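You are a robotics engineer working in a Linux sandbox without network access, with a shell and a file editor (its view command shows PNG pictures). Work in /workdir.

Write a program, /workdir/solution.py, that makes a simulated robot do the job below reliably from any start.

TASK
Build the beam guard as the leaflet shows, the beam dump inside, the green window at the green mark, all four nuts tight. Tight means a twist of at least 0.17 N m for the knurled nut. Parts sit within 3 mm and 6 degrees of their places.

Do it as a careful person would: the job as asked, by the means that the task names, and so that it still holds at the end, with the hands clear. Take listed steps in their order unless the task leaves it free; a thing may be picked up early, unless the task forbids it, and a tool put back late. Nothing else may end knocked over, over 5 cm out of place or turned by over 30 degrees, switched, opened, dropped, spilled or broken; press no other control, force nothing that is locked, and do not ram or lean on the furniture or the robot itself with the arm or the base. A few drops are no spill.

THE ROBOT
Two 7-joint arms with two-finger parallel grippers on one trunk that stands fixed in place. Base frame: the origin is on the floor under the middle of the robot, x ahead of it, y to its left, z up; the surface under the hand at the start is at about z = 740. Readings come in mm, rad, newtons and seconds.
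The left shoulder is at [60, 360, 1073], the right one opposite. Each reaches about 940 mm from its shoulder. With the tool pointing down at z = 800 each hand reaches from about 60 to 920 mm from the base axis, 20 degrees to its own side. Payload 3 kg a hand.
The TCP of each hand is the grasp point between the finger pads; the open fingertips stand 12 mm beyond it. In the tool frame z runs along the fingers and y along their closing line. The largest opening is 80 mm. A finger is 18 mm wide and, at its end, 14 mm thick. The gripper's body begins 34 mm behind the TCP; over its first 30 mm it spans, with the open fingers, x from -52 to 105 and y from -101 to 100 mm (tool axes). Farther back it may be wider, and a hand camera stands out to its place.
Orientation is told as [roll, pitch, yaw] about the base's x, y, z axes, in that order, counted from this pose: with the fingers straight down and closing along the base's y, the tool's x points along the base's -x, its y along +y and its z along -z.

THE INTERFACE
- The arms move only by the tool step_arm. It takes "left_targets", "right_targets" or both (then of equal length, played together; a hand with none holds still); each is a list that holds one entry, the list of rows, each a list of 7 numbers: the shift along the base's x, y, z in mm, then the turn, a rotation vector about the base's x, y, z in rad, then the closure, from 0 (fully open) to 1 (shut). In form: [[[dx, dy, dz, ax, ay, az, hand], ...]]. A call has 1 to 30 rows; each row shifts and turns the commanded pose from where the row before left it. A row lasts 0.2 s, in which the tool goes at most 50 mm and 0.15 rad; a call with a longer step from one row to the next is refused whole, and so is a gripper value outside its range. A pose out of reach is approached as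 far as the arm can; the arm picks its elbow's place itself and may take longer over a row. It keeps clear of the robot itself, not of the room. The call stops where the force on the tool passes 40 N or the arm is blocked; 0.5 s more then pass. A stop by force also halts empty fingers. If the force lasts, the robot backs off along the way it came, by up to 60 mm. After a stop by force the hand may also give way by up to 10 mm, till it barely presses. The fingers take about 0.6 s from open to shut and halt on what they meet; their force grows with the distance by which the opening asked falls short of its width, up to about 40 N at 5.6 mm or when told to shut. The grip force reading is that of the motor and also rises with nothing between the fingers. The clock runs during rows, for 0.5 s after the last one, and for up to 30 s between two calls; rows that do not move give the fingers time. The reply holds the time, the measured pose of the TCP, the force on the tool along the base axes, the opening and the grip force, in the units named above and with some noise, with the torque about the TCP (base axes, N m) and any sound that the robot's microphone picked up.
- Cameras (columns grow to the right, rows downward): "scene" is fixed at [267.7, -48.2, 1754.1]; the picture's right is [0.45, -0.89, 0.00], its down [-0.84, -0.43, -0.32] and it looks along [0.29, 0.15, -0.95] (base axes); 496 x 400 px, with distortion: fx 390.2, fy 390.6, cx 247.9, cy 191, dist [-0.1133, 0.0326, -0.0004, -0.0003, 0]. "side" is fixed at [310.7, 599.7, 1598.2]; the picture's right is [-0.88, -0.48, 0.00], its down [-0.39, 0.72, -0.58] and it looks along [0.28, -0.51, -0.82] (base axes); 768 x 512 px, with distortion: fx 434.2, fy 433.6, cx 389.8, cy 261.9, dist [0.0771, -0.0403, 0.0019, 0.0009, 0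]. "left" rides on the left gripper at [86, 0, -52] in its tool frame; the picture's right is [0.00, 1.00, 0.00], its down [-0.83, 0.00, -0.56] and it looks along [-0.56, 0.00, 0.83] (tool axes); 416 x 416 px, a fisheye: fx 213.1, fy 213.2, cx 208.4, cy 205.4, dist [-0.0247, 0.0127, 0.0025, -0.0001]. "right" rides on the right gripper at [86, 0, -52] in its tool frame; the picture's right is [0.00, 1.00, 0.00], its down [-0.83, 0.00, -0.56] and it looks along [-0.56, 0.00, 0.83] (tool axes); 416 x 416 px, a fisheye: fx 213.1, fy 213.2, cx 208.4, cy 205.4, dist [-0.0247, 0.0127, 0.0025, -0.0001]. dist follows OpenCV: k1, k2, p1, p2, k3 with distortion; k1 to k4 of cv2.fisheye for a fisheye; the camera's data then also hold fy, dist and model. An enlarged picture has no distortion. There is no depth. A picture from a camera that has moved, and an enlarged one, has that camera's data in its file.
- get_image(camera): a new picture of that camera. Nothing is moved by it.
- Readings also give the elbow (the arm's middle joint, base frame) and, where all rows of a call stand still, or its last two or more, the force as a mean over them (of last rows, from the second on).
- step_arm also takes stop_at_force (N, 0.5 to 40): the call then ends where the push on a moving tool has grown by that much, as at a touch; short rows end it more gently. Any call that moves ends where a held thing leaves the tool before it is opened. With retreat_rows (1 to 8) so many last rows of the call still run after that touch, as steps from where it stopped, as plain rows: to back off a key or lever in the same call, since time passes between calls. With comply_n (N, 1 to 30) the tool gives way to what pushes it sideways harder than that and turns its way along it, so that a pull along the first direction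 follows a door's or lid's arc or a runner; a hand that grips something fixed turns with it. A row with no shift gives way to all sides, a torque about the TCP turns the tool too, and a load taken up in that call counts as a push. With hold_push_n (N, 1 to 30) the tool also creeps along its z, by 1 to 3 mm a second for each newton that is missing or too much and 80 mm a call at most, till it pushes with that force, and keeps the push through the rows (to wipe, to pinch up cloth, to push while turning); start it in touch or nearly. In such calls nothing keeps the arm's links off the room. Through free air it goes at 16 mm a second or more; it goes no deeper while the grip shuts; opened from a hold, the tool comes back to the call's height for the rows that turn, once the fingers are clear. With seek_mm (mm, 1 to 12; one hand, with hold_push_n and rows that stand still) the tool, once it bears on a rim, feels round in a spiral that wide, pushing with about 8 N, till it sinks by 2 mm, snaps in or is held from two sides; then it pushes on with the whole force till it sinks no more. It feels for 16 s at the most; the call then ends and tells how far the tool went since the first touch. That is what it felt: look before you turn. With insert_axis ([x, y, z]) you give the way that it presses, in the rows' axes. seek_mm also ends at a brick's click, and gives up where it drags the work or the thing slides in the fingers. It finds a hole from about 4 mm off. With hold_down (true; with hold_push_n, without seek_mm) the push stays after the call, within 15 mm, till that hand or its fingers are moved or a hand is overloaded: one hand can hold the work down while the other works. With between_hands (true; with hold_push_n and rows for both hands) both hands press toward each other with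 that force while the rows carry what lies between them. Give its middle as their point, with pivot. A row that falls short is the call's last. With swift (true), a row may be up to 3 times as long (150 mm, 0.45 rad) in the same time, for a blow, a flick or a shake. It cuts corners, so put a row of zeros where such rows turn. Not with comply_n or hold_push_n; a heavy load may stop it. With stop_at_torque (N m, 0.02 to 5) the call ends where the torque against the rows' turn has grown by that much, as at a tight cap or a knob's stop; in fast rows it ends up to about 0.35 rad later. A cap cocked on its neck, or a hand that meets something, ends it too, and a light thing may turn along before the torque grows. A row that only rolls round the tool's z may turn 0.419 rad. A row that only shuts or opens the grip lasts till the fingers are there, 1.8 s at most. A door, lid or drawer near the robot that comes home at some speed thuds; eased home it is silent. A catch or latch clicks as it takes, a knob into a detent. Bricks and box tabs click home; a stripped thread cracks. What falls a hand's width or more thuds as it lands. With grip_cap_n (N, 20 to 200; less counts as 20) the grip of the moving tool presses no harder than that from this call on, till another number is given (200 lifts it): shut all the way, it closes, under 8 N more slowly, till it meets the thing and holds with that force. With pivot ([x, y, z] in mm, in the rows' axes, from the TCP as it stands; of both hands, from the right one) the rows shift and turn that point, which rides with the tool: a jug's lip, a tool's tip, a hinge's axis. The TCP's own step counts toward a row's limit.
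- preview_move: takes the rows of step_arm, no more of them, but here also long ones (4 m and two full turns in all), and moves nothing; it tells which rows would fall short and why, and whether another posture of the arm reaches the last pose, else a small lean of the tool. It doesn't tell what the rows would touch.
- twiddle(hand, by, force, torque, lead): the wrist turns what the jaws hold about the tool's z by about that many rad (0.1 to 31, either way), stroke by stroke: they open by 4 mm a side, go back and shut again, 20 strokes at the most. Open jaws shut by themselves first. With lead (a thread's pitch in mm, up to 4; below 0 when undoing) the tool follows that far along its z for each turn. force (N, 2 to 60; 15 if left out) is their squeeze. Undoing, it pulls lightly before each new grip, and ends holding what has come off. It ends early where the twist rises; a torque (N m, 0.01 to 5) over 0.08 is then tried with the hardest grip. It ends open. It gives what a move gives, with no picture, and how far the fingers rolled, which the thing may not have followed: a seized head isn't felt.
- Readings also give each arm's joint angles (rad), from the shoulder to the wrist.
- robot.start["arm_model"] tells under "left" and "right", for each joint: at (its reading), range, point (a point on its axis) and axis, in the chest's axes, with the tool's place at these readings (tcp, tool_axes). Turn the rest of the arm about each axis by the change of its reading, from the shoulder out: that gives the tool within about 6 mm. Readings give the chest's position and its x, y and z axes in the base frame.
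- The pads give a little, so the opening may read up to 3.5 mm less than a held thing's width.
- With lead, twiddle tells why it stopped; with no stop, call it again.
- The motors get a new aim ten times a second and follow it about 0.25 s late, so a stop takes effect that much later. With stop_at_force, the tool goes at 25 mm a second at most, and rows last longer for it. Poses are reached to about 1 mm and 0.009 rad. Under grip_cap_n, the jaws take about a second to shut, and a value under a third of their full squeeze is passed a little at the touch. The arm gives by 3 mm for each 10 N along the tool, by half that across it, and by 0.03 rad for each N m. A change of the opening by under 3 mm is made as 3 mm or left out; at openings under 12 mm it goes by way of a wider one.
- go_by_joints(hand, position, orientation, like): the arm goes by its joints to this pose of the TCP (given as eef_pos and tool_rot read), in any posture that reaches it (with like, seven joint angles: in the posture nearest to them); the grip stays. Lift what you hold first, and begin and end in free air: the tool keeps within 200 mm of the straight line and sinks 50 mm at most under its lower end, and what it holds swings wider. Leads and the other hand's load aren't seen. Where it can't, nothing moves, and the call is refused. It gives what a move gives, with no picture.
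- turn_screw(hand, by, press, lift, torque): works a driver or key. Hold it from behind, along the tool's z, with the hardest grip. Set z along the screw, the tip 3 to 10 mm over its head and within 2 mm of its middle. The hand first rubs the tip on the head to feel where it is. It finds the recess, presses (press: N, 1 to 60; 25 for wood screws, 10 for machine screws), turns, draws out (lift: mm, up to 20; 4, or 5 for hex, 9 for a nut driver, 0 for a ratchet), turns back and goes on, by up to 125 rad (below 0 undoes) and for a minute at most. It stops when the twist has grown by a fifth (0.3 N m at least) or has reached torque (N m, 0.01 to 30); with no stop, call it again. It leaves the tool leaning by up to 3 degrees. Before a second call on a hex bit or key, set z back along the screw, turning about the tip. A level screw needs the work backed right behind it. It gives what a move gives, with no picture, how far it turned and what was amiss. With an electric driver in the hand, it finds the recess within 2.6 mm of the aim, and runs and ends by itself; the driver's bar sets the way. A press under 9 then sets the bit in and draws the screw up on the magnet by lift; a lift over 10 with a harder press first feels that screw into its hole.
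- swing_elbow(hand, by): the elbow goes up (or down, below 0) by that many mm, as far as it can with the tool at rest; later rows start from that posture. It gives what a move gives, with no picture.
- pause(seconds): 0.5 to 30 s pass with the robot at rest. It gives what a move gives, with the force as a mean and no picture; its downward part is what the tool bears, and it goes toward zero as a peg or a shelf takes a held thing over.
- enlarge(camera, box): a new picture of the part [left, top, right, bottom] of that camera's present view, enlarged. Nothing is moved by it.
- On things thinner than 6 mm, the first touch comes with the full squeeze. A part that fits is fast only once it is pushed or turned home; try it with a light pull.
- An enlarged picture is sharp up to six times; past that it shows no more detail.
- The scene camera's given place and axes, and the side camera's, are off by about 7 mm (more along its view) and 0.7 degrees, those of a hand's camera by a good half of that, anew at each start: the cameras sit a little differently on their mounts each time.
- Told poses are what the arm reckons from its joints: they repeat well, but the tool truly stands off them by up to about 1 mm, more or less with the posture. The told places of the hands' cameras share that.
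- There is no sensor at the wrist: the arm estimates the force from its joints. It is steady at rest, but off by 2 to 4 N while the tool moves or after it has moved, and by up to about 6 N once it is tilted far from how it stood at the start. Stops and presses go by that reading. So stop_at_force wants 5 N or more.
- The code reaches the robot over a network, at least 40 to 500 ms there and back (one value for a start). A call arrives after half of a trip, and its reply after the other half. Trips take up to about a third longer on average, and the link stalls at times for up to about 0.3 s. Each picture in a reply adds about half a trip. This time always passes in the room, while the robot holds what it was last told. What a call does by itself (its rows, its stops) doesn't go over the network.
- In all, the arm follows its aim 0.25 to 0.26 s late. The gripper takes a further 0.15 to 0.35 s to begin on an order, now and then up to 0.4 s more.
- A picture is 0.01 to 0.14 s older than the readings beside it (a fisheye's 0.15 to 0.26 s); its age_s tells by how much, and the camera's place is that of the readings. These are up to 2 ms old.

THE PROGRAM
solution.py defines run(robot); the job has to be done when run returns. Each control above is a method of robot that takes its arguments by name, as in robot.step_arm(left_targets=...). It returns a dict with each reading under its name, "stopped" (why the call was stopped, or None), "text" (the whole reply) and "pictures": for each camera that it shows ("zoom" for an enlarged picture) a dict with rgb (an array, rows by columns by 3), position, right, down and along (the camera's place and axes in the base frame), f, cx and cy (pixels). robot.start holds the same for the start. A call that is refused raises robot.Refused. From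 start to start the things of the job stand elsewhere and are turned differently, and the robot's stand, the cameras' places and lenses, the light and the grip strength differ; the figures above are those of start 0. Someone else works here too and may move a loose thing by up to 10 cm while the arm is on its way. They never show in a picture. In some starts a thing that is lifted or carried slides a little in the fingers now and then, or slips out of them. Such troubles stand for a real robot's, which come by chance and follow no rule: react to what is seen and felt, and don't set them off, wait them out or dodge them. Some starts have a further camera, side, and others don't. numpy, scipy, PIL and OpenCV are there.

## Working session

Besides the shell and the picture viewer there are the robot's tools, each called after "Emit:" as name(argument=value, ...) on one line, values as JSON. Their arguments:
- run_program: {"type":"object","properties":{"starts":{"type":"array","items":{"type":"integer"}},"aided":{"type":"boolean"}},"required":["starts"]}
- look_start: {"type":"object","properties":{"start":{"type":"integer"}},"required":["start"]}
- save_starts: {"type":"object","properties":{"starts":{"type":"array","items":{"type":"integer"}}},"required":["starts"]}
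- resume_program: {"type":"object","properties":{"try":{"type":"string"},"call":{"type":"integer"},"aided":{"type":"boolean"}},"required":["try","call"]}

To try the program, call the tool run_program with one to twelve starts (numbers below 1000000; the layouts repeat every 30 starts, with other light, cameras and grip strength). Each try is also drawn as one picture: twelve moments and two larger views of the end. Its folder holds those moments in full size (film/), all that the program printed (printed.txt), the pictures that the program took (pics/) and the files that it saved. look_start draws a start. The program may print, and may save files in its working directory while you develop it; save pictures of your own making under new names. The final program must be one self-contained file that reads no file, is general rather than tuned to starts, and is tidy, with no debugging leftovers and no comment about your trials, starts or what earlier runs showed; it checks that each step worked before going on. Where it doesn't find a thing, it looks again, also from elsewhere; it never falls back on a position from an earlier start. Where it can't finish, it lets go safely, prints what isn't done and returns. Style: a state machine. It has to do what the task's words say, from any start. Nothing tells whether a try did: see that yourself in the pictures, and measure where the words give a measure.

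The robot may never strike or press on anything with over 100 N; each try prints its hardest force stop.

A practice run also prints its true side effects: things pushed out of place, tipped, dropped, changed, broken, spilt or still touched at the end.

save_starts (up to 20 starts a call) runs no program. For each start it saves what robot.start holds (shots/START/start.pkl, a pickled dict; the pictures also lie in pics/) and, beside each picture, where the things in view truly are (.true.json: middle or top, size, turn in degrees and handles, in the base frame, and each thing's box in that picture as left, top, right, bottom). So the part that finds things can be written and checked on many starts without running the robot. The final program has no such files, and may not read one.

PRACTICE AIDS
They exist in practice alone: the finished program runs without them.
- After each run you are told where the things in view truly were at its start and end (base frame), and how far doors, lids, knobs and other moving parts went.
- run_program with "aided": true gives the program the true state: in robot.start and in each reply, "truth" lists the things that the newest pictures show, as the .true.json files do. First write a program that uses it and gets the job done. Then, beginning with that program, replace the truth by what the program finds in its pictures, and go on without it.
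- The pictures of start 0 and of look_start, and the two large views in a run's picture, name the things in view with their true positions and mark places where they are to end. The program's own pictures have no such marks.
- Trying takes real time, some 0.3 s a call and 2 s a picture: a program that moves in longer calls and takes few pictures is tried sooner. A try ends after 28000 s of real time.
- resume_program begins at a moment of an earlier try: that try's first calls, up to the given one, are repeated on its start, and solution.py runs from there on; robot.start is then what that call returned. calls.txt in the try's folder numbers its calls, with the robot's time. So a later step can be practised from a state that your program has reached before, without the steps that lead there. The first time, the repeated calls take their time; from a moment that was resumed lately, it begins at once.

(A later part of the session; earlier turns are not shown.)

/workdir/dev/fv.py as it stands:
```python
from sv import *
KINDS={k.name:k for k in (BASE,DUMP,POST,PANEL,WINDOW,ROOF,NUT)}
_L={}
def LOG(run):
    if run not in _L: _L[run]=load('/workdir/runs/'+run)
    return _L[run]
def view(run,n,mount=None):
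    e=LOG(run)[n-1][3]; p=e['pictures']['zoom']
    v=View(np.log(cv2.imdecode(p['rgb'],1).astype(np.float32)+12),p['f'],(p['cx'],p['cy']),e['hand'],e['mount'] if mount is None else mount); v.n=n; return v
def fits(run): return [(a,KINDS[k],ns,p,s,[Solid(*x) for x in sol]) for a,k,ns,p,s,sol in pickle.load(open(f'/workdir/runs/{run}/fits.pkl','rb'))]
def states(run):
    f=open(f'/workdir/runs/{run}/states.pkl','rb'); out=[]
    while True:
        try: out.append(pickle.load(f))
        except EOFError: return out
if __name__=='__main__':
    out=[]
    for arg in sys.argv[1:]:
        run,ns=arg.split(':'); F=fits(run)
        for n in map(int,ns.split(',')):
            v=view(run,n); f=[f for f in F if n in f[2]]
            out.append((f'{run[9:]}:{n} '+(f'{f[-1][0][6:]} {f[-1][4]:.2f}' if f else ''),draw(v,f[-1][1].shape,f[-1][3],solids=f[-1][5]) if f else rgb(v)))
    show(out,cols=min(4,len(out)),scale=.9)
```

```bash
cd /workdir/runs; for r in 2 7; do grep -n "parts\|strays\|hunt\|PRINT\|SEARCH\|SURVEY" 018_start$r/notes.txt | cut -c1-330 | head -22; echo; done
```

```text
2:0 0 == SURVEY
5:44 56    parts post[340  46 850   0] post[664 276 850   0] post[380 -51 850   0] post[ 429 -171  851    0] anel[ 575 -176  849    0] anel[ 617 -179  848    0] anel[ 495 -173  850    0] ndow[ 533 -174  850    0] roof[446 296 771   0] dump[596 378 775   0] nut[412  91 763   0] nut[412  49 762   0] nut[412   6 762   0] nut[427 15
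102:334 492 PRINT PLAN: no blue panel is to be had
104:338 501 == SURVEY
105:358 514    parts anel[ 494 -171  856    0] roof[446 296 771   0] nut[412   7 762   0] nut[412  49 762   0] nut[ 359 -290  751    6] nut[426 165 754  53] leaf [822.  -6.   8.] [ 840. -593.    1.] [840. 664.  -0.]
106:358 514    hunt 0.52 6s
107:358 514    strays green window [ 517. -165.  849.][-6.  2. 86.]
108:358 514 == SEARCH
109:381 551    hunt 0.43 6s
110:381 551    strays green window [ 524. -173.  797.][ 89. -80.  -2.]
134:452 662 PRINT PLAN: no green window is to be had
136:456 671 == SURVEY
137:476 683    parts ndow[ 533 -175  849    0] roof[446 297 770   0] nut[412  49 763   0] nut[412   7 763   0] nut[426 165 755  53] nut[ 360 -191  751    0] leaf [823.  -7.   9.] [ 840. -596.    1.] [841. 667.  -1.]
169:569 843 PRINT The roof stops 19 mm over its place.
173:579 852 PRINT The roof stops 19 mm over its place.
177:589 861 PRINT The roof stops 20 mm over its place.
181:599 870 PRINT The roof stops 19 mm over its place.
262:875 1305 PRINT The nut is not where it was seen.
264:875 1305 == SEARCH
265:899 1331    hunt 0.99 10s
266:899 1331    strays nut [346. 120. 747.][ 0. -0. -0.]
305:1033 1567 PRINT The nut stops 7 mm over its place.

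2:0 0 == SURVEY
5:44 59    parts post[555  18 850   0] post[431  -6 850   0] post[ 454 -401  850    0] post[ 396 -303  849    0] anel[ 568 -285  849    0] anel[ 611 -285  848    0] anel[ 488 -285  847    0] ndow[ 527 -284  849    0] roof[438 166 771   0] dump[627  50 775   0] nut[288  12 753   0] nut[309 -47 753   5] nut[ 443 -105  753    7] nu
110:355 543 PRINT PLAN: no blue panel is to be had
112:359 552 == SURVEY
113:379 566    parts anel[ 486 -287  845    2] ndow[ 527 -286  846    0] roof[438 166 768   0] nut[591 160 753   0] nut[288  11 754   3] nut[328  79 753   0] nut[ 370 -240  763    0] leaf [1048.  134.   -0.] [1050. -611.    1.]
160:499 752 PRINT INSERT: the nut has slipped out
165:509 770 == SEARCH
166:532 794    hunt 0.49 0.41 0.38 0.31 6s
167:532 794    strays nut [ 709. -124.  757.][180.  81. -11.] [694. 152. 884.][ -0.  64. 152.] [307. 155. 831.][  0.  35. 179.]
175:555 831 PRINT PICK: the hand met something on its way down
177:560 841 == SURVEY
178:580 855    parts nut[288  11 753   0] nut[328  80 753   0] nut[523  10 749  40] nut[ 372 -241  755    0] leaf [1049.  159.    1.] [788. 519.  -0.] [1050. -605.    0.]
216:706 1066 PRINT The nut stops 8 mm over its place.
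220:717 1076 PRINT The nut stops 8 mm over its place.
224:730 1088 PRINT The nut stops 8 mm over its place.
228:741 1097 PRINT The nut stops 8 mm over its place.
232:753 1108 PRINT The nut stops 7 mm over its place.
236:766 1120 PRINT The nut stops 8 mm over its place.
240:778 1131 PRINT The nut stops 7 mm over its place.
244:789 1141 PRINT The nut stops 7 mm over its place.
248:800 1150 PRINT The nut stops 8 mm over its place.
252:811 1160 PRINT The nut stops 7 mm over its place.
```

```bash
cd /workdir/runs; sed -n '5p;84,137p' 018_start2/notes.txt | cut -c1-420; echo; sed -n '160,186p' 018_start2/notes.txt | cut -c1-200
```

```text
44 56    parts post[340  46 850   0] post[664 276 850   0] post[380 -51 850   0] post[ 429 -171  851    0] anel[ 575 -176  849    0] anel[ 617 -179  848    0] anel[ 495 -173  850    0] ndow[ 533 -174  850    0] roof[446 296 771   0] dump[596 378 775   0] nut[412  91 763   0] nut[412  49 762   0] nut[412   6 762   0] nut[427 157 746  63] leaf [822.  -8.   8.] [ 840. -594.    1.] [841. 664.  -0.]
285 425    base base 0.82 [545.78  66.77 752.88  -0.   -86.22] d [ 0.33 -0.38 -1.12  0.05]
286 425    load anel 0.98 [0.55 0.29 7.27 0.13 0.15 0.19]
292 439    feel 4.7 [-1.4 -1.   0.3]
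294 442 == CHECK
297 444    base base 0.78 [545.79  66.56 752.67  -0.   -86.22] d [ 0.21 -0.   -1.33  0.01]
300 446    seat anel 0.84 [ 62.61   0.65 104.25  -0.     0.    89.37]
300 446 == PICK blue panel right [ 574.5  -176.15  849.14    0.      0.     86.72] -> [541.7  128.43 856.67  -0.     0.     3.78] strain 8.1
305 452    loose anel 0.69 [ 574.97 -176.16  848.31    0.03   86.99] d [-0.08 -0.01 -0.09 -0.  ]
307 455    feel 0.0 [ 0.  -0.3 -1.5]
309 456    loose anel 0.74 [ 574.71 -176.08  848.98    0.48   86.86] d [-0.    0.01  0.    0.  ]
312 461    feel 0.0 [-0.8 -0.1 -2.1]
314 464 == INSERT
317 469    base base 0.81 [546.45  66.3  753.66  -0.   -86.7 ] d [ 0.3   0.65 -0.34 -0.48]
318 469    load anel 1.00 [ 0.74 -0.1   6.78 -0.11 -0.12 -0.2 ]
326 486    feel 3.3 [-0.9 -0.5 -0.1]
328 488 == CHECK
331 490    base base 0.73 [546.76  66.82 754.05  -0.   -86.21] d [-0.5   0.34  0.05  0.48]
334 492    seat anel 0.78 [-61.99  -0.09 102.64  -0.     0.    89.87]
334 492 PRINT PLAN: no blue panel is to be had
334 492 == RECOVER
338 501 == SURVEY
358 514    parts anel[ 494 -171  856    0] roof[446 296 771   0] nut[412   7 762   0] nut[412  49 762   0] nut[ 359 -290  751    6] nut[426 165 754  53] leaf [822.  -6.   8.] [ 840. -593.    1.] [840. 664.  -0.]
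358 514    hunt 0.52 6s
358 514    strays green window [ 517. -165.  849.][-6.  2. 86.]
358 514 == SEARCH
381 551    hunt 0.43 6s
381 551    strays green window [ 524. -173.  797.][ 89. -80.  -2.]
381 551 == PICK nut left [ 358.93 -290.02  751.48    0.     -5.83  -72.13] -> [ 360. -190.  757.    0.    0. -150.] strain 2.8
388 574    loose nut 0.88 [ 359.26 -290.16  753.97    0.08  107.85] d [-0.49 -0.28  2.46 -0.02]
390 580    feel 0.0 [0.5 1.  1.9]
393 582    loose nut 0.84 [ 359.03 -289.77  754.77   -0.    107.87] d [-1.91 -1.94 -6.92 -0.  ]
397 589    feel 0.0 [-0.2  1.2  0.8]
399 591 == SET_DOWN
402 596    load nut 0.80 [ 0.26  0.06 -3.67  0.04  4.28  0.19]
407 605    feel 3.7 [-0.7  1.2  0.2]
409 608 == PICK blue panel left [ 494.04 -171.42  855.67   -0.      0.    -93.06] -> [608.65  70.43 858.39  -0.    -0.   -86.14] strain 5.8
412 612    base base 0.91 [546.54  66.4  754.12  -0.   -86.28] d [-0.16 -0.24  0.12 -0.14]
417 618    loose anel 0.70 [ 491.42 -171.81  849.33    0.25   86.7 ] d [-0.53  2.6  -6.34 -0.24]
417 618 == PICK blue panel left [ 491.42 -171.81  849.33    0.57   -0.25  -93.3 ] -> [608.41  70.42 858.12  -0.    -0.   -86.28] strain 8.0
422 623    loose anel 0.66 [ 491.5  -172.02  848.97    0.34   86.68] d [-0.21 -0.09 -0.36 -0.02]
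424 626    feel 0.0 [-0.8 -0.5  0.2]
428 630    loose anel 0.76 [ 491.43 -171.73  849.49    0.22   86.74] d [0.26 0.01 0.14 0.  ]
432 636    feel 0.0 [-0.8  0.7  2. ]
434 639 == INSERT
437 642    base base 0.88 [546.34  66.74 753.9   -0.   -86.21] d [-0.36 -0.18 -0.1   0.06]
438 642    load anel 0.94 [-0.08  0.03  6.05  0.16 -0.16  0.1 ]
444 656    feel 2.7 [-0.4  0.5  0.8]
446 658 == CHECK
449 661    base base 0.95 [546.49  66.72 754.21  -0.   -86.22] d [ 0.03  0.15  0.21 -0.01]
452 662    seat anel 0.94 [ -0.3   61.25 102.86   0.     0.    -0.13]
452 662 PRINT PLAN: no green window is to be had
452 662 == RECOVER
456 671 == SURVEY
476 683    parts ndow[ 533 -175  849    0] roof[446 297 770   0] nut[412  49 763   0] nut[412   7 763   0] nut[426 165 755  53] nut[ 360 -191  751    0] leaf [823.  -7.   9.] [ 840. -596.    1.] [841. 667.  -1.]

544 808    base base 0.84 [546.43  66.23 754.28  -0.   -86.17] d [0.48 0.61 0.28 0.06]
549 814    loose roof 0.84 [446.01 297.63 769.64  -0.36   1.33] d [-0.07  0.12  0.08  0.  ]
551 821    feel 0.0 [-0.2  0.   0.9]
555 824    loose roof 0.79 [446.22 297.58 769.79  -0.15   1.4 ] d [0.13 0.06 0.23 0.08]
558 830    feel 0.0 [-1.7 -0.5  0.2]
560 833 == INSERT
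563 838    base base 0.73 [547.46  67.42 753.82  -0.   -85.46] d [-1.11  1.1  -0.18  0.71]
564 838    load roof 0.78 [ 0.43  0.47  9.63 -0.26  0.23 -0.04]
569 843    feel 22.0 [ 0.2 -0.4 -1.9]
569 843 PRINT The roof stops 19 mm over its place.
573 846    base base 0.79 [547.74  67.68 753.9   -0.   -85.46] d [-0.24  0.3  -0.1  -0.  ]
574 846    load roof 0.78 [ 0.34  0.46 10.   -0.26  0.24 -0.05]
579 852    feel 22.3 [-0.7 -0.5 -3.5]
579 852 PRINT The roof stops 19 mm over its place.
583 855    base base 0.73 [547.8   67.77 753.81  -0.   -85.25] d [-0.09  0.07 -0.19  0.21]
584 855    load roof 0.77 [ 0.26  0.47 10.05 -0.27  0.27  0.01]
589 861    feel 22.5 [-0.3 -0.6 -2.1]
589 861 PRINT The roof stops 20 mm over its place.
593 864    base base 0.72 [547.67  67.61 753.81  -0.   -85.35] d [ 0.15 -0.15 -0.19 -0.1 ]
594 864    load roof 0.77 [ 0.22  0.48 10.17 -0.3   0.3   0.04]
599 870    feel 21.7 [-0.2  1.  -1.3]
599 870 PRINT The roof stops 19 mm over its place.
603 873    base base 0.72 [547.83  67.48 753.95  -0.   -85.3 ] d [ 0.15  0.15 -0.05  0.05]
604 873    load roof 0.77 [ 0.24  0.62 10.3  -0.23  0.25 -0.01]
610 881    feel 2.6 [-1.8 -0.5 -2.2]
612 884 == CHECK
614 885    base base 0.94 [546.31  66.58 754.32  -0.   -86.22] d [ 0.77 -1.58  0.32 -0.92]
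```

```bash
cd /workdir/dev; python3 fv.py 018_start2:563,564,614,544; sed -n '157,225p' ../runs/018_start7/notes.txt | cut -c1-200
```

```text
497 748 == INSERT
499 752 STOP stopped in row 7 (left hand): the held thing left the tool; the commanded pose is now the measured one
499 752 SOUND heard: thud
499 752 PRINT INSERT: the nut has slipped out
499 752 == RECOVER
504 762 == CHECK
506 768    base base 0.70 [ 581.08 -113.9   754.33   -0.    -89.52] d [0.19 0.33 0.33 0.02]
509 770    seat nut 0.07 [-61.27 -61.39 124.27   0.     0.   -75.  ]
509 770 == SEARCH
532 794    hunt 0.49 0.41 0.38 0.31 6s
532 794    strays nut [ 709. -124.  757.][180.  81. -11.] [694. 152. 884.][ -0.  64. 152.] [307. 155. 831.][  0.  35. 179.]
532 794 == PICK nut right [ 701.73 -122.93  755.51  180.     80.6   -10.55] -> [677.    90.   763.92  -0.    90.     0.  ] strain 14.4
537 807    loose nut 0.33 [ 702.59 -122.92  757.8    55.26 -179.94] d [ 3.31 -1.28 -1.94  0.04]
537 807 == PICK nut right [ 702.59 -122.92  757.8     0.     55.27  178.47] -> [ 376.5   -43.94  755.5  -120.     90.      0.  ] strain 12.5
542 812    loose nut 0.64 [ 703.56 -122.68  768.49   67.4   176.99] d [ 0.01 -0.06  0.22  0.  ]
542 812 == PICK nut right [ 703.76 -122.74  768.42    0.     67.4   176.99] -> [386.06 -46.5  755.5  -30.    90.     0.  ] strain 11.3
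547 818    loose nut 0.74 [ 704.04 -122.55  770.87   69.41  177.33] d [-0.    0.01  0.17  0.  ]
555 831    feel 13.0 [-1.7 -0.2  4.6]
555 831 PRINT PICK: the hand met something on its way down
555 831 == RECOVER
560 841 == SURVEY
580 855    parts nut[288  11 753   0] nut[328  80 753   0] nut[523  10 749  40] nut[ 372 -241  755    0] leaf [1049.  159.    1.] [788. 519.  -0.] [1050. -605.    0.]
580 855 == PICK nut right [ 328.35   79.69  753.      0.      0.   -165.  ] -> [ 643.34 -175.73  885.04    0.      0.    105.46] strain 3.1
584 871    base base 0.81 [ 580.89 -114.3   754.07   -0.    -89.53] d [0.08 0.03 0.07 0.02]
589 878    loose nut 0.91 [328.51  80.03 753.32   0.     0.  ] d [0.15 0.34 0.32 0.  ]
591 885    feel 0.0 [1.5 0.4 2.3]
595 888    loose nut 0.81 [328.66  80.15 753.37  -0.    -0.  ] d [-1.76 -2.38 -7.95 -0.  ]
597 892    feel 0.0 [0.6 0.5 1.4]
599 895 == INSERT
604 902    base base 0.78 [ 580.88 -113.35  753.23   -0.    -89.4 ] d [-0.95 -0.   -0.77  0.12]
605 902    load nut 0.89 [ 1.4  -0.31 -1.27 -0.14  1.22  0.14]
612 911    feel 2.4 [1.3 0.  2.2]
614 914 == CHECK
616 916    base base 0.81 [ 580.51 -114.02  753.34   -0.    -89.58] d [ 0.66 -0.38 -0.66 -0.18]
619 918    seat nut 0.81 [  62.06   62.87  129.71    0.      0.   -165.  ]
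619 918 == TIGHTEN
622 922    base base 0.61 [ 582.31 -114.85  753.45   -0.    -89.46] d [ 0.85  1.79 -0.55  0.12]
625 924    seat nut 0.66 [  61.25   60.6   130.     -0.     -0.   -165.  ]
630 932    feel 0.0 [ 0.9 -0.6  2.7]
633 937    stroke False roll -2.51 q7 1.063 z 885.3 gap 24.0 grip 40.6 [ 0.6 -0.2  0.7]
638 948    stroke False roll -2.52 q7 1.07 z 884.5 gap 23.6 grip 40.9 [-0.5 -2.5  1.1]
643 959    stroke False roll -2.52 q7 1.068 z 883.5 gap 24.0 grip 40.9 [-0.6 -1.3  0.7]
648 971    stroke False roll -2.51 q7 1.059 z 882.5 gap 23.6 grip 40.5 [ 2.  -1.5  1.8]
653 982    stroke False roll -2.52 q7 1.07 z 882.4 gap 23.6 grip 41.2 [-3.1 -1.4  1. ]
658 993    stroke False roll -2.52 q7 1.061 z 880.8 gap 24.0 grip 40.8 [ 0.  -0.8 -0.4]
663 1004    stroke False roll -2.52 q7 1.063 z 880.6 gap 23.6 grip 40.7 [-2.8 -2.8  0.7]
668 1015    stroke True roll -1.12 q7 -0.288 z 879.7 gap 24.0 grip 41.0 [ 2.  -3.2  0.7]
673 1024    stroke True roll 2.22 q7 -3.382 z 879.9 gap 24.0 grip 40.8 [ 2.3 -0.9  1.2]
678 1028    base base 0.57 [ 582.44 -115.05  754.45   -0.    -89.69] d [ 0.2   0.13  0.45 -0.23]
681 1030    seat nut 0.69 [  60.89   60.89  123.55   -0.     -0.   -165.  ]
681 1030 == PICK nut right [288.22  11.37 753.48  -0.     0.   180.  ] -> [ 520.77 -177.38  884.45    0.      0.    105.31] strain 3.2
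686 1038    loose nut 0.95 [288.65  11.71 754.27   0.     0.  ] d [-2.07  0.41 -7.21  0.  ]
688 1045    feel 0.0 [ 0.7 -1.2  3.6]
692 1048    loose nut 0.82 [288.57  11.84 754.01  -0.74   0.  ] d [-0.08  0.13 -0.26  0.  ]
694 1052    feel 0.0 [1.1 0.6 2.2]
696 1056 == INSERT
700 1060    base base 0.50 [ 581.68 -115.9   754.18   -0.    -89.71] d [ 0.85 -0.76  0.18 -0.02]
701 1060    load nut 0.88 [ 2.56 -0.37 -2.02  0.01  0.4  -0.07]
706 1066    feel 10.7 [ 1.5 -0.7  1.3]
706 1066 PRINT The nut stops 8 mm over its place.
711 1070    base base 0.50 [ 581.7  -115.81  753.83   -0.    -89.83] d [-0.09  0.02 -0.17 -0.12]
712 1070    load nut 0.90 [ 2.59 -0.48 -2.08  0.01  0.33 -0.02]
717 1076    feel 11.1 [ 0.1 -1.2  1.4]
717 1076 PRINT The nut stops 8 mm over its place.
722 1079    base base 0.51 [ 581.58 -115.65  754.21   -0.    -89.73] d [-0.15 -0.13  0.21  0.1 ]
723 1079    load nut 0.89 [ 2.62 -0.45 -2.    0.02  0.28  0.05]
730 1088    feel 10.5 [ 0.7 -0.4  1.7]
730 1088 PRINT The nut stops 8 mm over its place.
735 1091    base base 0.54 [ 581.64 -115.64  753.9    -0.    -89.83] d [-0.01  0.06 -0.1  -0.11]
```

View /workdir/tmp/a.png

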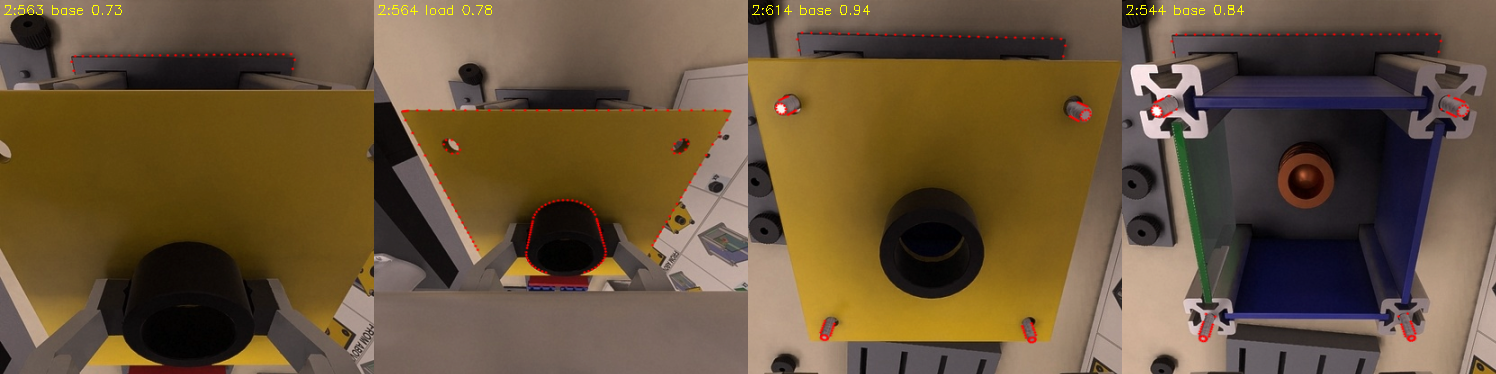

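```bash
cd /workdir/dev; python3 fv.py 018_start7:699,700,701,622; grep -h "load nut" ../runs/018*/notes.txt | awk '{print $5,$6,$7,$8,$9,$10,$11}' | tr -d '[]' | awk '{printf "%s:%s,%s,%s,p%s | ",$1,$2,$3,$4,$6}'
```

```text
0.93:-4.49,0.2,-9.97,p-86.08 | 0.99:-5.38,0.16,-4.15,p-68.73 | 0.91:0.72,-0.1,-0.21,p3.87 | 0.93:2.7,-0.25,-2.26,p1.63 | 0.92:2.7,-0.11,-2.26,p1.65 | 0.92:2.71,-0.07,-2.21,p1.7 | 0.91:2.71,-0.07,-2.21,p1.69 | 0.89:0.69,-0.23,0.,p4.46 | 0.79:1.67,0.06,-1.15,p1.55 | 0.76:-0.18,0.1,-0.35,p0.15 | 0.70:-0.33,0.02,-4.07,p-0.19 | 0.75:-0.17,-0.04,-0.21,p-0.37 | 0.81:1.09,-0.02,-0.91,p1. | 0.82:-0.13,0.03,0.13,p-0.09 | 0.82:-0.06,0.01,0.07,p-0.17 | 0.83:0.02,0.,0.03,p-0.2 | 0.83:0.08,0.01,-0.02,p-0.32 | 0.83:0.15,0.02,-0.06,p-0.42 | 0.84:0.2,0.02,-0.11,p-0.54 | 0.83:0.25,0.01,-0.15,p-0.67 | 0.84:0.28,0.03,-0.18,p-0.77 | 0.82:0.32,0.03,-0.21,p-0.84 | 0.85:1.55,0.02,-0.74,p-0.06 | 0.73:1.54,0.09,-0.69,p-0.02 | 0.78:0.16,-0.,-1.43,p0.38 | 0.84:0.34,0.07,-0.89,p2.13 | 0.81:-0.31,0.,0.13,p0.04 | 0.81:-0.37,0.02,1.06,p3.21 | 0.80:0.26,0.06,-3.67,p4.28 | 0.90:1.22,0.1,-2.21,p4.62 | 0.77:-1.18,0.02,1.47,p6.31 | 0.80:0.83,0.05,-0.08,p11.7 | 0.73:3.73,0.2,-2.87,p10.98 | 0.84:0.81,0.02,-0.34,p1.8 | 0.89:0.65,0.24,-0.06,p3.29 | 0.91:0.68,0.11,-0.12,p3.21 | 0.74:-0.16,-0.45,-0.19,p0.03 | 0.87:1.44,-0.25,-4.39,p2.31 | 0.89:1.4,-0.31,-1.27,p1.22 | 0.88:2.56,-0.37,-2.02,p0.4 | 0.90:2.59,-0.48,-2.08,p0.33 | 0.89:2.62,-0.45,-2.,p0.28 | 0.90:2.66,-0.46,-2.07,p0.21 | 0.90:2.69,-0.46,-2.1,p0.13 | 0.91:2.72,-0.46,-2.12,p0.09 | 0.90:2.76,-0.46,-2.14,p-0.01 | 0.89:2.78,-0.47,-2.17,p-0.07 | 0.89:2.83,-0.47,-2.09,p-0.16 | 0.90:2.87,-0.45,-2.15,p-0.24 | 0.84:2.88,-0.43,-2.02,p-0.22 | 0.72:0.4,-0.21,-0.5,p0.05 | 0.83:1.37,-0.21,-0.42,p2.38 | 0.63:0.2,0.7,0.74,p-0.08 | 
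```

View /workdir/tmp/a.png

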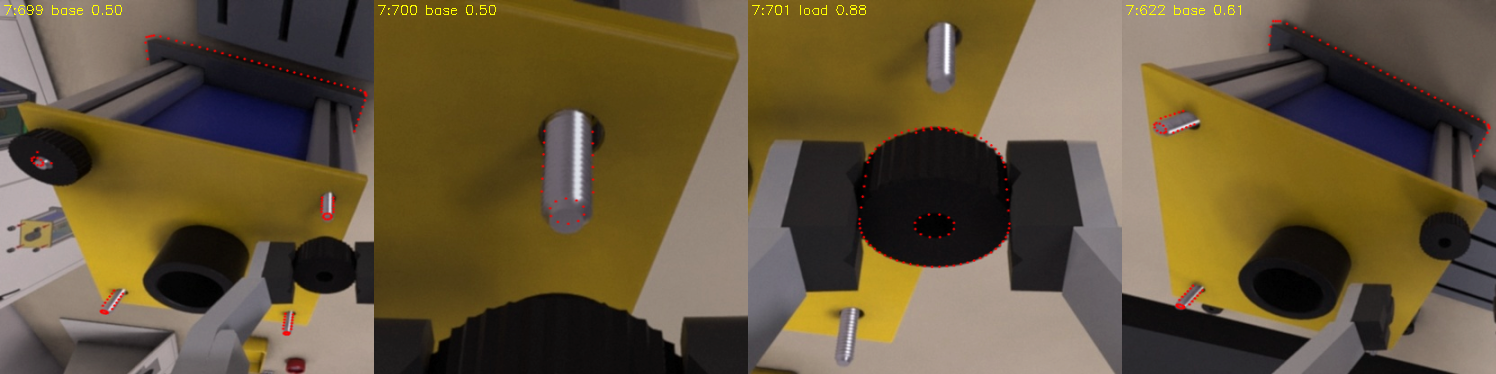

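```bash
cd /workdir/dev; grep -n -B3 -A3 "PULL:" ../runs/018_start12/notes.txt | cut -c1-170; grep -A14 "does not go in" ../runs/018_start12/notes.txt | cut -c1-170;  grep -m1 -B12 "TIGHTEN: the" ../runs/018_start12/notes.txt | cut -c1-170; echo; sed -n '5,45p' ../runs/018_start11/notes.txt | cut -c1-200
```

```text
31-124 242    base base 0.75 [729.57 -40.98 753.83  -0.    -2.71] d [-0.19  0.12 -0.17 -0.03]
32-127 251    feel 0.0 [ 0.2 -0.2  1.2]
33-133 261    base base 0.31 [690.43 -42.1  753.67  -0.    -2.92] d [ 6.75 -0.18 -0.33 -0.21]
34:133 261 PRINT PULL: the base is not where it was seen
35-133 261 == RECOVER
36-137 270 == SURVEY
37-157 290    parts post[451 170 851   0] post[434 -25 848   0] post[ 489 -152  850    0] post[ 496 -293  851    0] anel[ 716 -238  849    0] anel[ 675 -245  849    0] an
964 1726 PRINT INSERT: the nut does not go in
964 1726 == RECOVER
969 1738    load nut 0.73 [ 1.54  0.09 -0.69 -0.26 -0.02  0.61]
976 1752    feel 2.6 [ 0.5 -0.4  1.6]
982 1765 == SURVEY
1002 1785    parts nut[561  71 755   0] nut[432 301 752   0] leaf [941. 574.   1.]
1002 1785 == PICK nut left [431.56 300.52 751.77  -0.     0.   180.  ] -> [490. 210. 757.   0.   0. -30.] strain 2.3
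1009 1807    loose nut 0.91 [430.45 300.24 754.26  -0.38   0.  ] d [-1.11 -0.27  2.49  0.  ]
1011 1815    feel 0.0 [ 0.  -1.7  1.7]
1015 1820    loose nut 0.81 [430.7  300.02 754.8   -0.61  -0.  ] d [ 0.26 -0.19  0.7  -0.  ]
1018 1826    feel 0.0 [-0.2 -2.   0.8]
1020 1829 == SET_DOWN
1023 1836    load nut 0.78 [ 0.16 -0.   -1.43 -0.06  0.38 -0.19]
1029 1849    feel 3.9 [-0.5 -1.8  0.7]
1031 1852 == PICK nut right [490. 210. 754.   0.   0. 135.] -> [ 756.94 -107.27  885.53   -0.     -0.     86.79] strain 3.9
1145 2084    feel 0.0 [-1.  -1.6  0.9]
1149 2088    loose nut 0.83 [560.14  70.06 754.43   0.    -0.  ] d [ 2.18  2.12 -7.77  0.  ]
1151 2094    feel 0.0 [ 0.1 -1.1  0.8]
1153 2097 == INSERT
1157 2102    base base 0.79 [697.51 -42.9  754.52  -0.    -2.89] d [ 0.29 -0.19  0.52  0.07]
1158 2102    load nut 0.81 [-0.31  0.    0.13  0.17  0.04  0.07]
1163 2111    feel 0.0 [-1.3  0.4  5.4]
1165 2115 == CHECK
1167 2116    base base 0.82 [697.4  -42.84 754.78  -0.    -2.96] d [-0.11  0.05  0.78 -0.07]
1170 2119    seat nut 0.81 [ 62.24  62.16 130.17  -0.     0.   -75.  ]
1170 2119 == TIGHTEN
1173 2126    base base 0.00 [697.4  -42.84 754.    -0.    -2.96] d [ 0. -0.  0.  0.]
1173 2126 PRINT TIGHTEN: the base is not where it was seen

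44 73    parts post[536 165 850   0] post[ 413 -244  851    0] post[ 277 -108  851    0] post[ 385 -316  850    0] anel[ 615 -237  848    0] anel[ 572 -238  849    0] anel[ 491 -241  851    0] ndow[ 5
44 73 == PICK nut right [410.81 -54.93 747.55   0.    84.01   0.58] -> [330.   87.  755.5 -90.   90.    0. ] strain 9.2
49 100    loose nut 0.65 [409.85 -56.71 752.14  88.26   0.68] d [-5.31 -1.72 -1.    0.02]
49 100 == PICK nut right [409.85 -56.71 752.14 -83.31 -74.9  -95.43] -> [330.   73.  755.5  90.  -90.    0. ] strain 12.6
54 111    loose nut 0.65 [ 409.07  -56.57  750.16   87.57 -179.82] d [ 1.77  0.27 -0.78 -0.01]
56 120    feel 0.0 [ 0.7 -1.2 -0.3]
60 124    loose nut 0.71 [ 409.23  -56.66  752.07   89.59 -178.61] d [-1.92 -0.09  0.07 -0.01]
62 130    feel 0.0 [ 1.3 -1.1 -0.2]
64 133 == SET_DOWN
67 139    load nut 0.93 [ -4.49   0.2   -9.97  -2.66 -86.08   2.68]
72 150    feel 2.7 [-0.3 -0.1  0.1]
74 153 == PICK nut right [330.   73.  752.5  90.  -90.    0. ] -> [372.07  90.   778.4    0.   -17.19 180.  ] strain 12.0
80 160    loose nut 0.72 [332.66  72.41 751.34  86.41  91.37] d [ 0.    0.03 -0.03 -0.  ]
82 168    feel 0.0 [ 0.4 -1.  -0.2]
84 170    loose nut 0.91 [332.35  72.14 752.18  85.47  91.21] d [ 0.04  0.02 -0.05  0.  ]
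86 175    feel 0.0 [0.1 0.2 0.1]
88 179 == SET_DOWN
91 185    load nut 0.99 [ -5.38   0.16  -4.15   0.21 -68.73  -0.22]
95 194    feel 0.0 [ 2.5 -0.3  0.5]
97 197 == PICK beam dump left [ 532.85  264.99  775.28    0.98    3.63 -118.89] -> [546.17 -29.88 784.    -0.    -0.   -51.65] strain 11.0
102 211    base base 0.73 [546.23 -30.58 754.     0.    38.35] d [-0.39 -0.59 -0.    0.  ]
107 219    loose dump 0.97 [ 533.04  264.32  775.59   -0.   -133.92] d [ 0.04  0.1  -0.05 -0.  ]
109 226    feel 0.0 [-0.8 -0.3  1.6]
111 228    loose dump 0.94 [532.84 264.19 740.37   1.06  46.08] d [-0.29  0.06 -0.03  0.  ]
113 233    feel 0.0 [-0.4  0.3  1.2]
115 237 == INSERT
118 242    base base 0.75 [546.39 -29.99 754.1    0.    38.32] d [ 0.5   0.36  0.1  -0.03]
119 242    load dump 0.91 [ 0.39 -0.13 11.71 -0.15 -0.08  0.23]
122 250    feel 0.0 [-2.3  1.9  5.1]
124 254 == CHECK
127 257    base base 0.76 [546.06 -30.   754.29   0.    38.38] d [-0.27  0.19  0.29  0.06]
130 260    seat dump 0.94 [  0.43   0.13  30.67   0.     0.   -90.  ]
130 260 == PICK post left [ 277.46 -108.07  851.13    0.      0.    -36.07] -> [ 556.18   57.09  859.29    0.     -0.   -141.62] strain 4.5
135 267    loose post 0.82 [ 277.75 -108.05  849.73    0.     54.35] d [-0.04  0.12  0.01  0.  ]
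137 272    feel 0.0 [-0.4  0.8  1. ]
139 273    loose post 0.88 [ 277.68 -108.01  850.67    0.     53.86] d [ 0.09 -0.15  0.02  0.  ]
141 278    feel 0.0 [ 0.  -0.3  1.8]
143 282 == INSERT
147 288    base base 0.68 [546.14 -29.9  753.7    0.    38.26] d [ 0.12  0.03 -0.3  -0.12]
148 288    load post 0.88 [-0.43  0.04  8.32  0.13 -0.27  0.13]
155 308    feel 4.1 [0.3 0.6 0.5]
```

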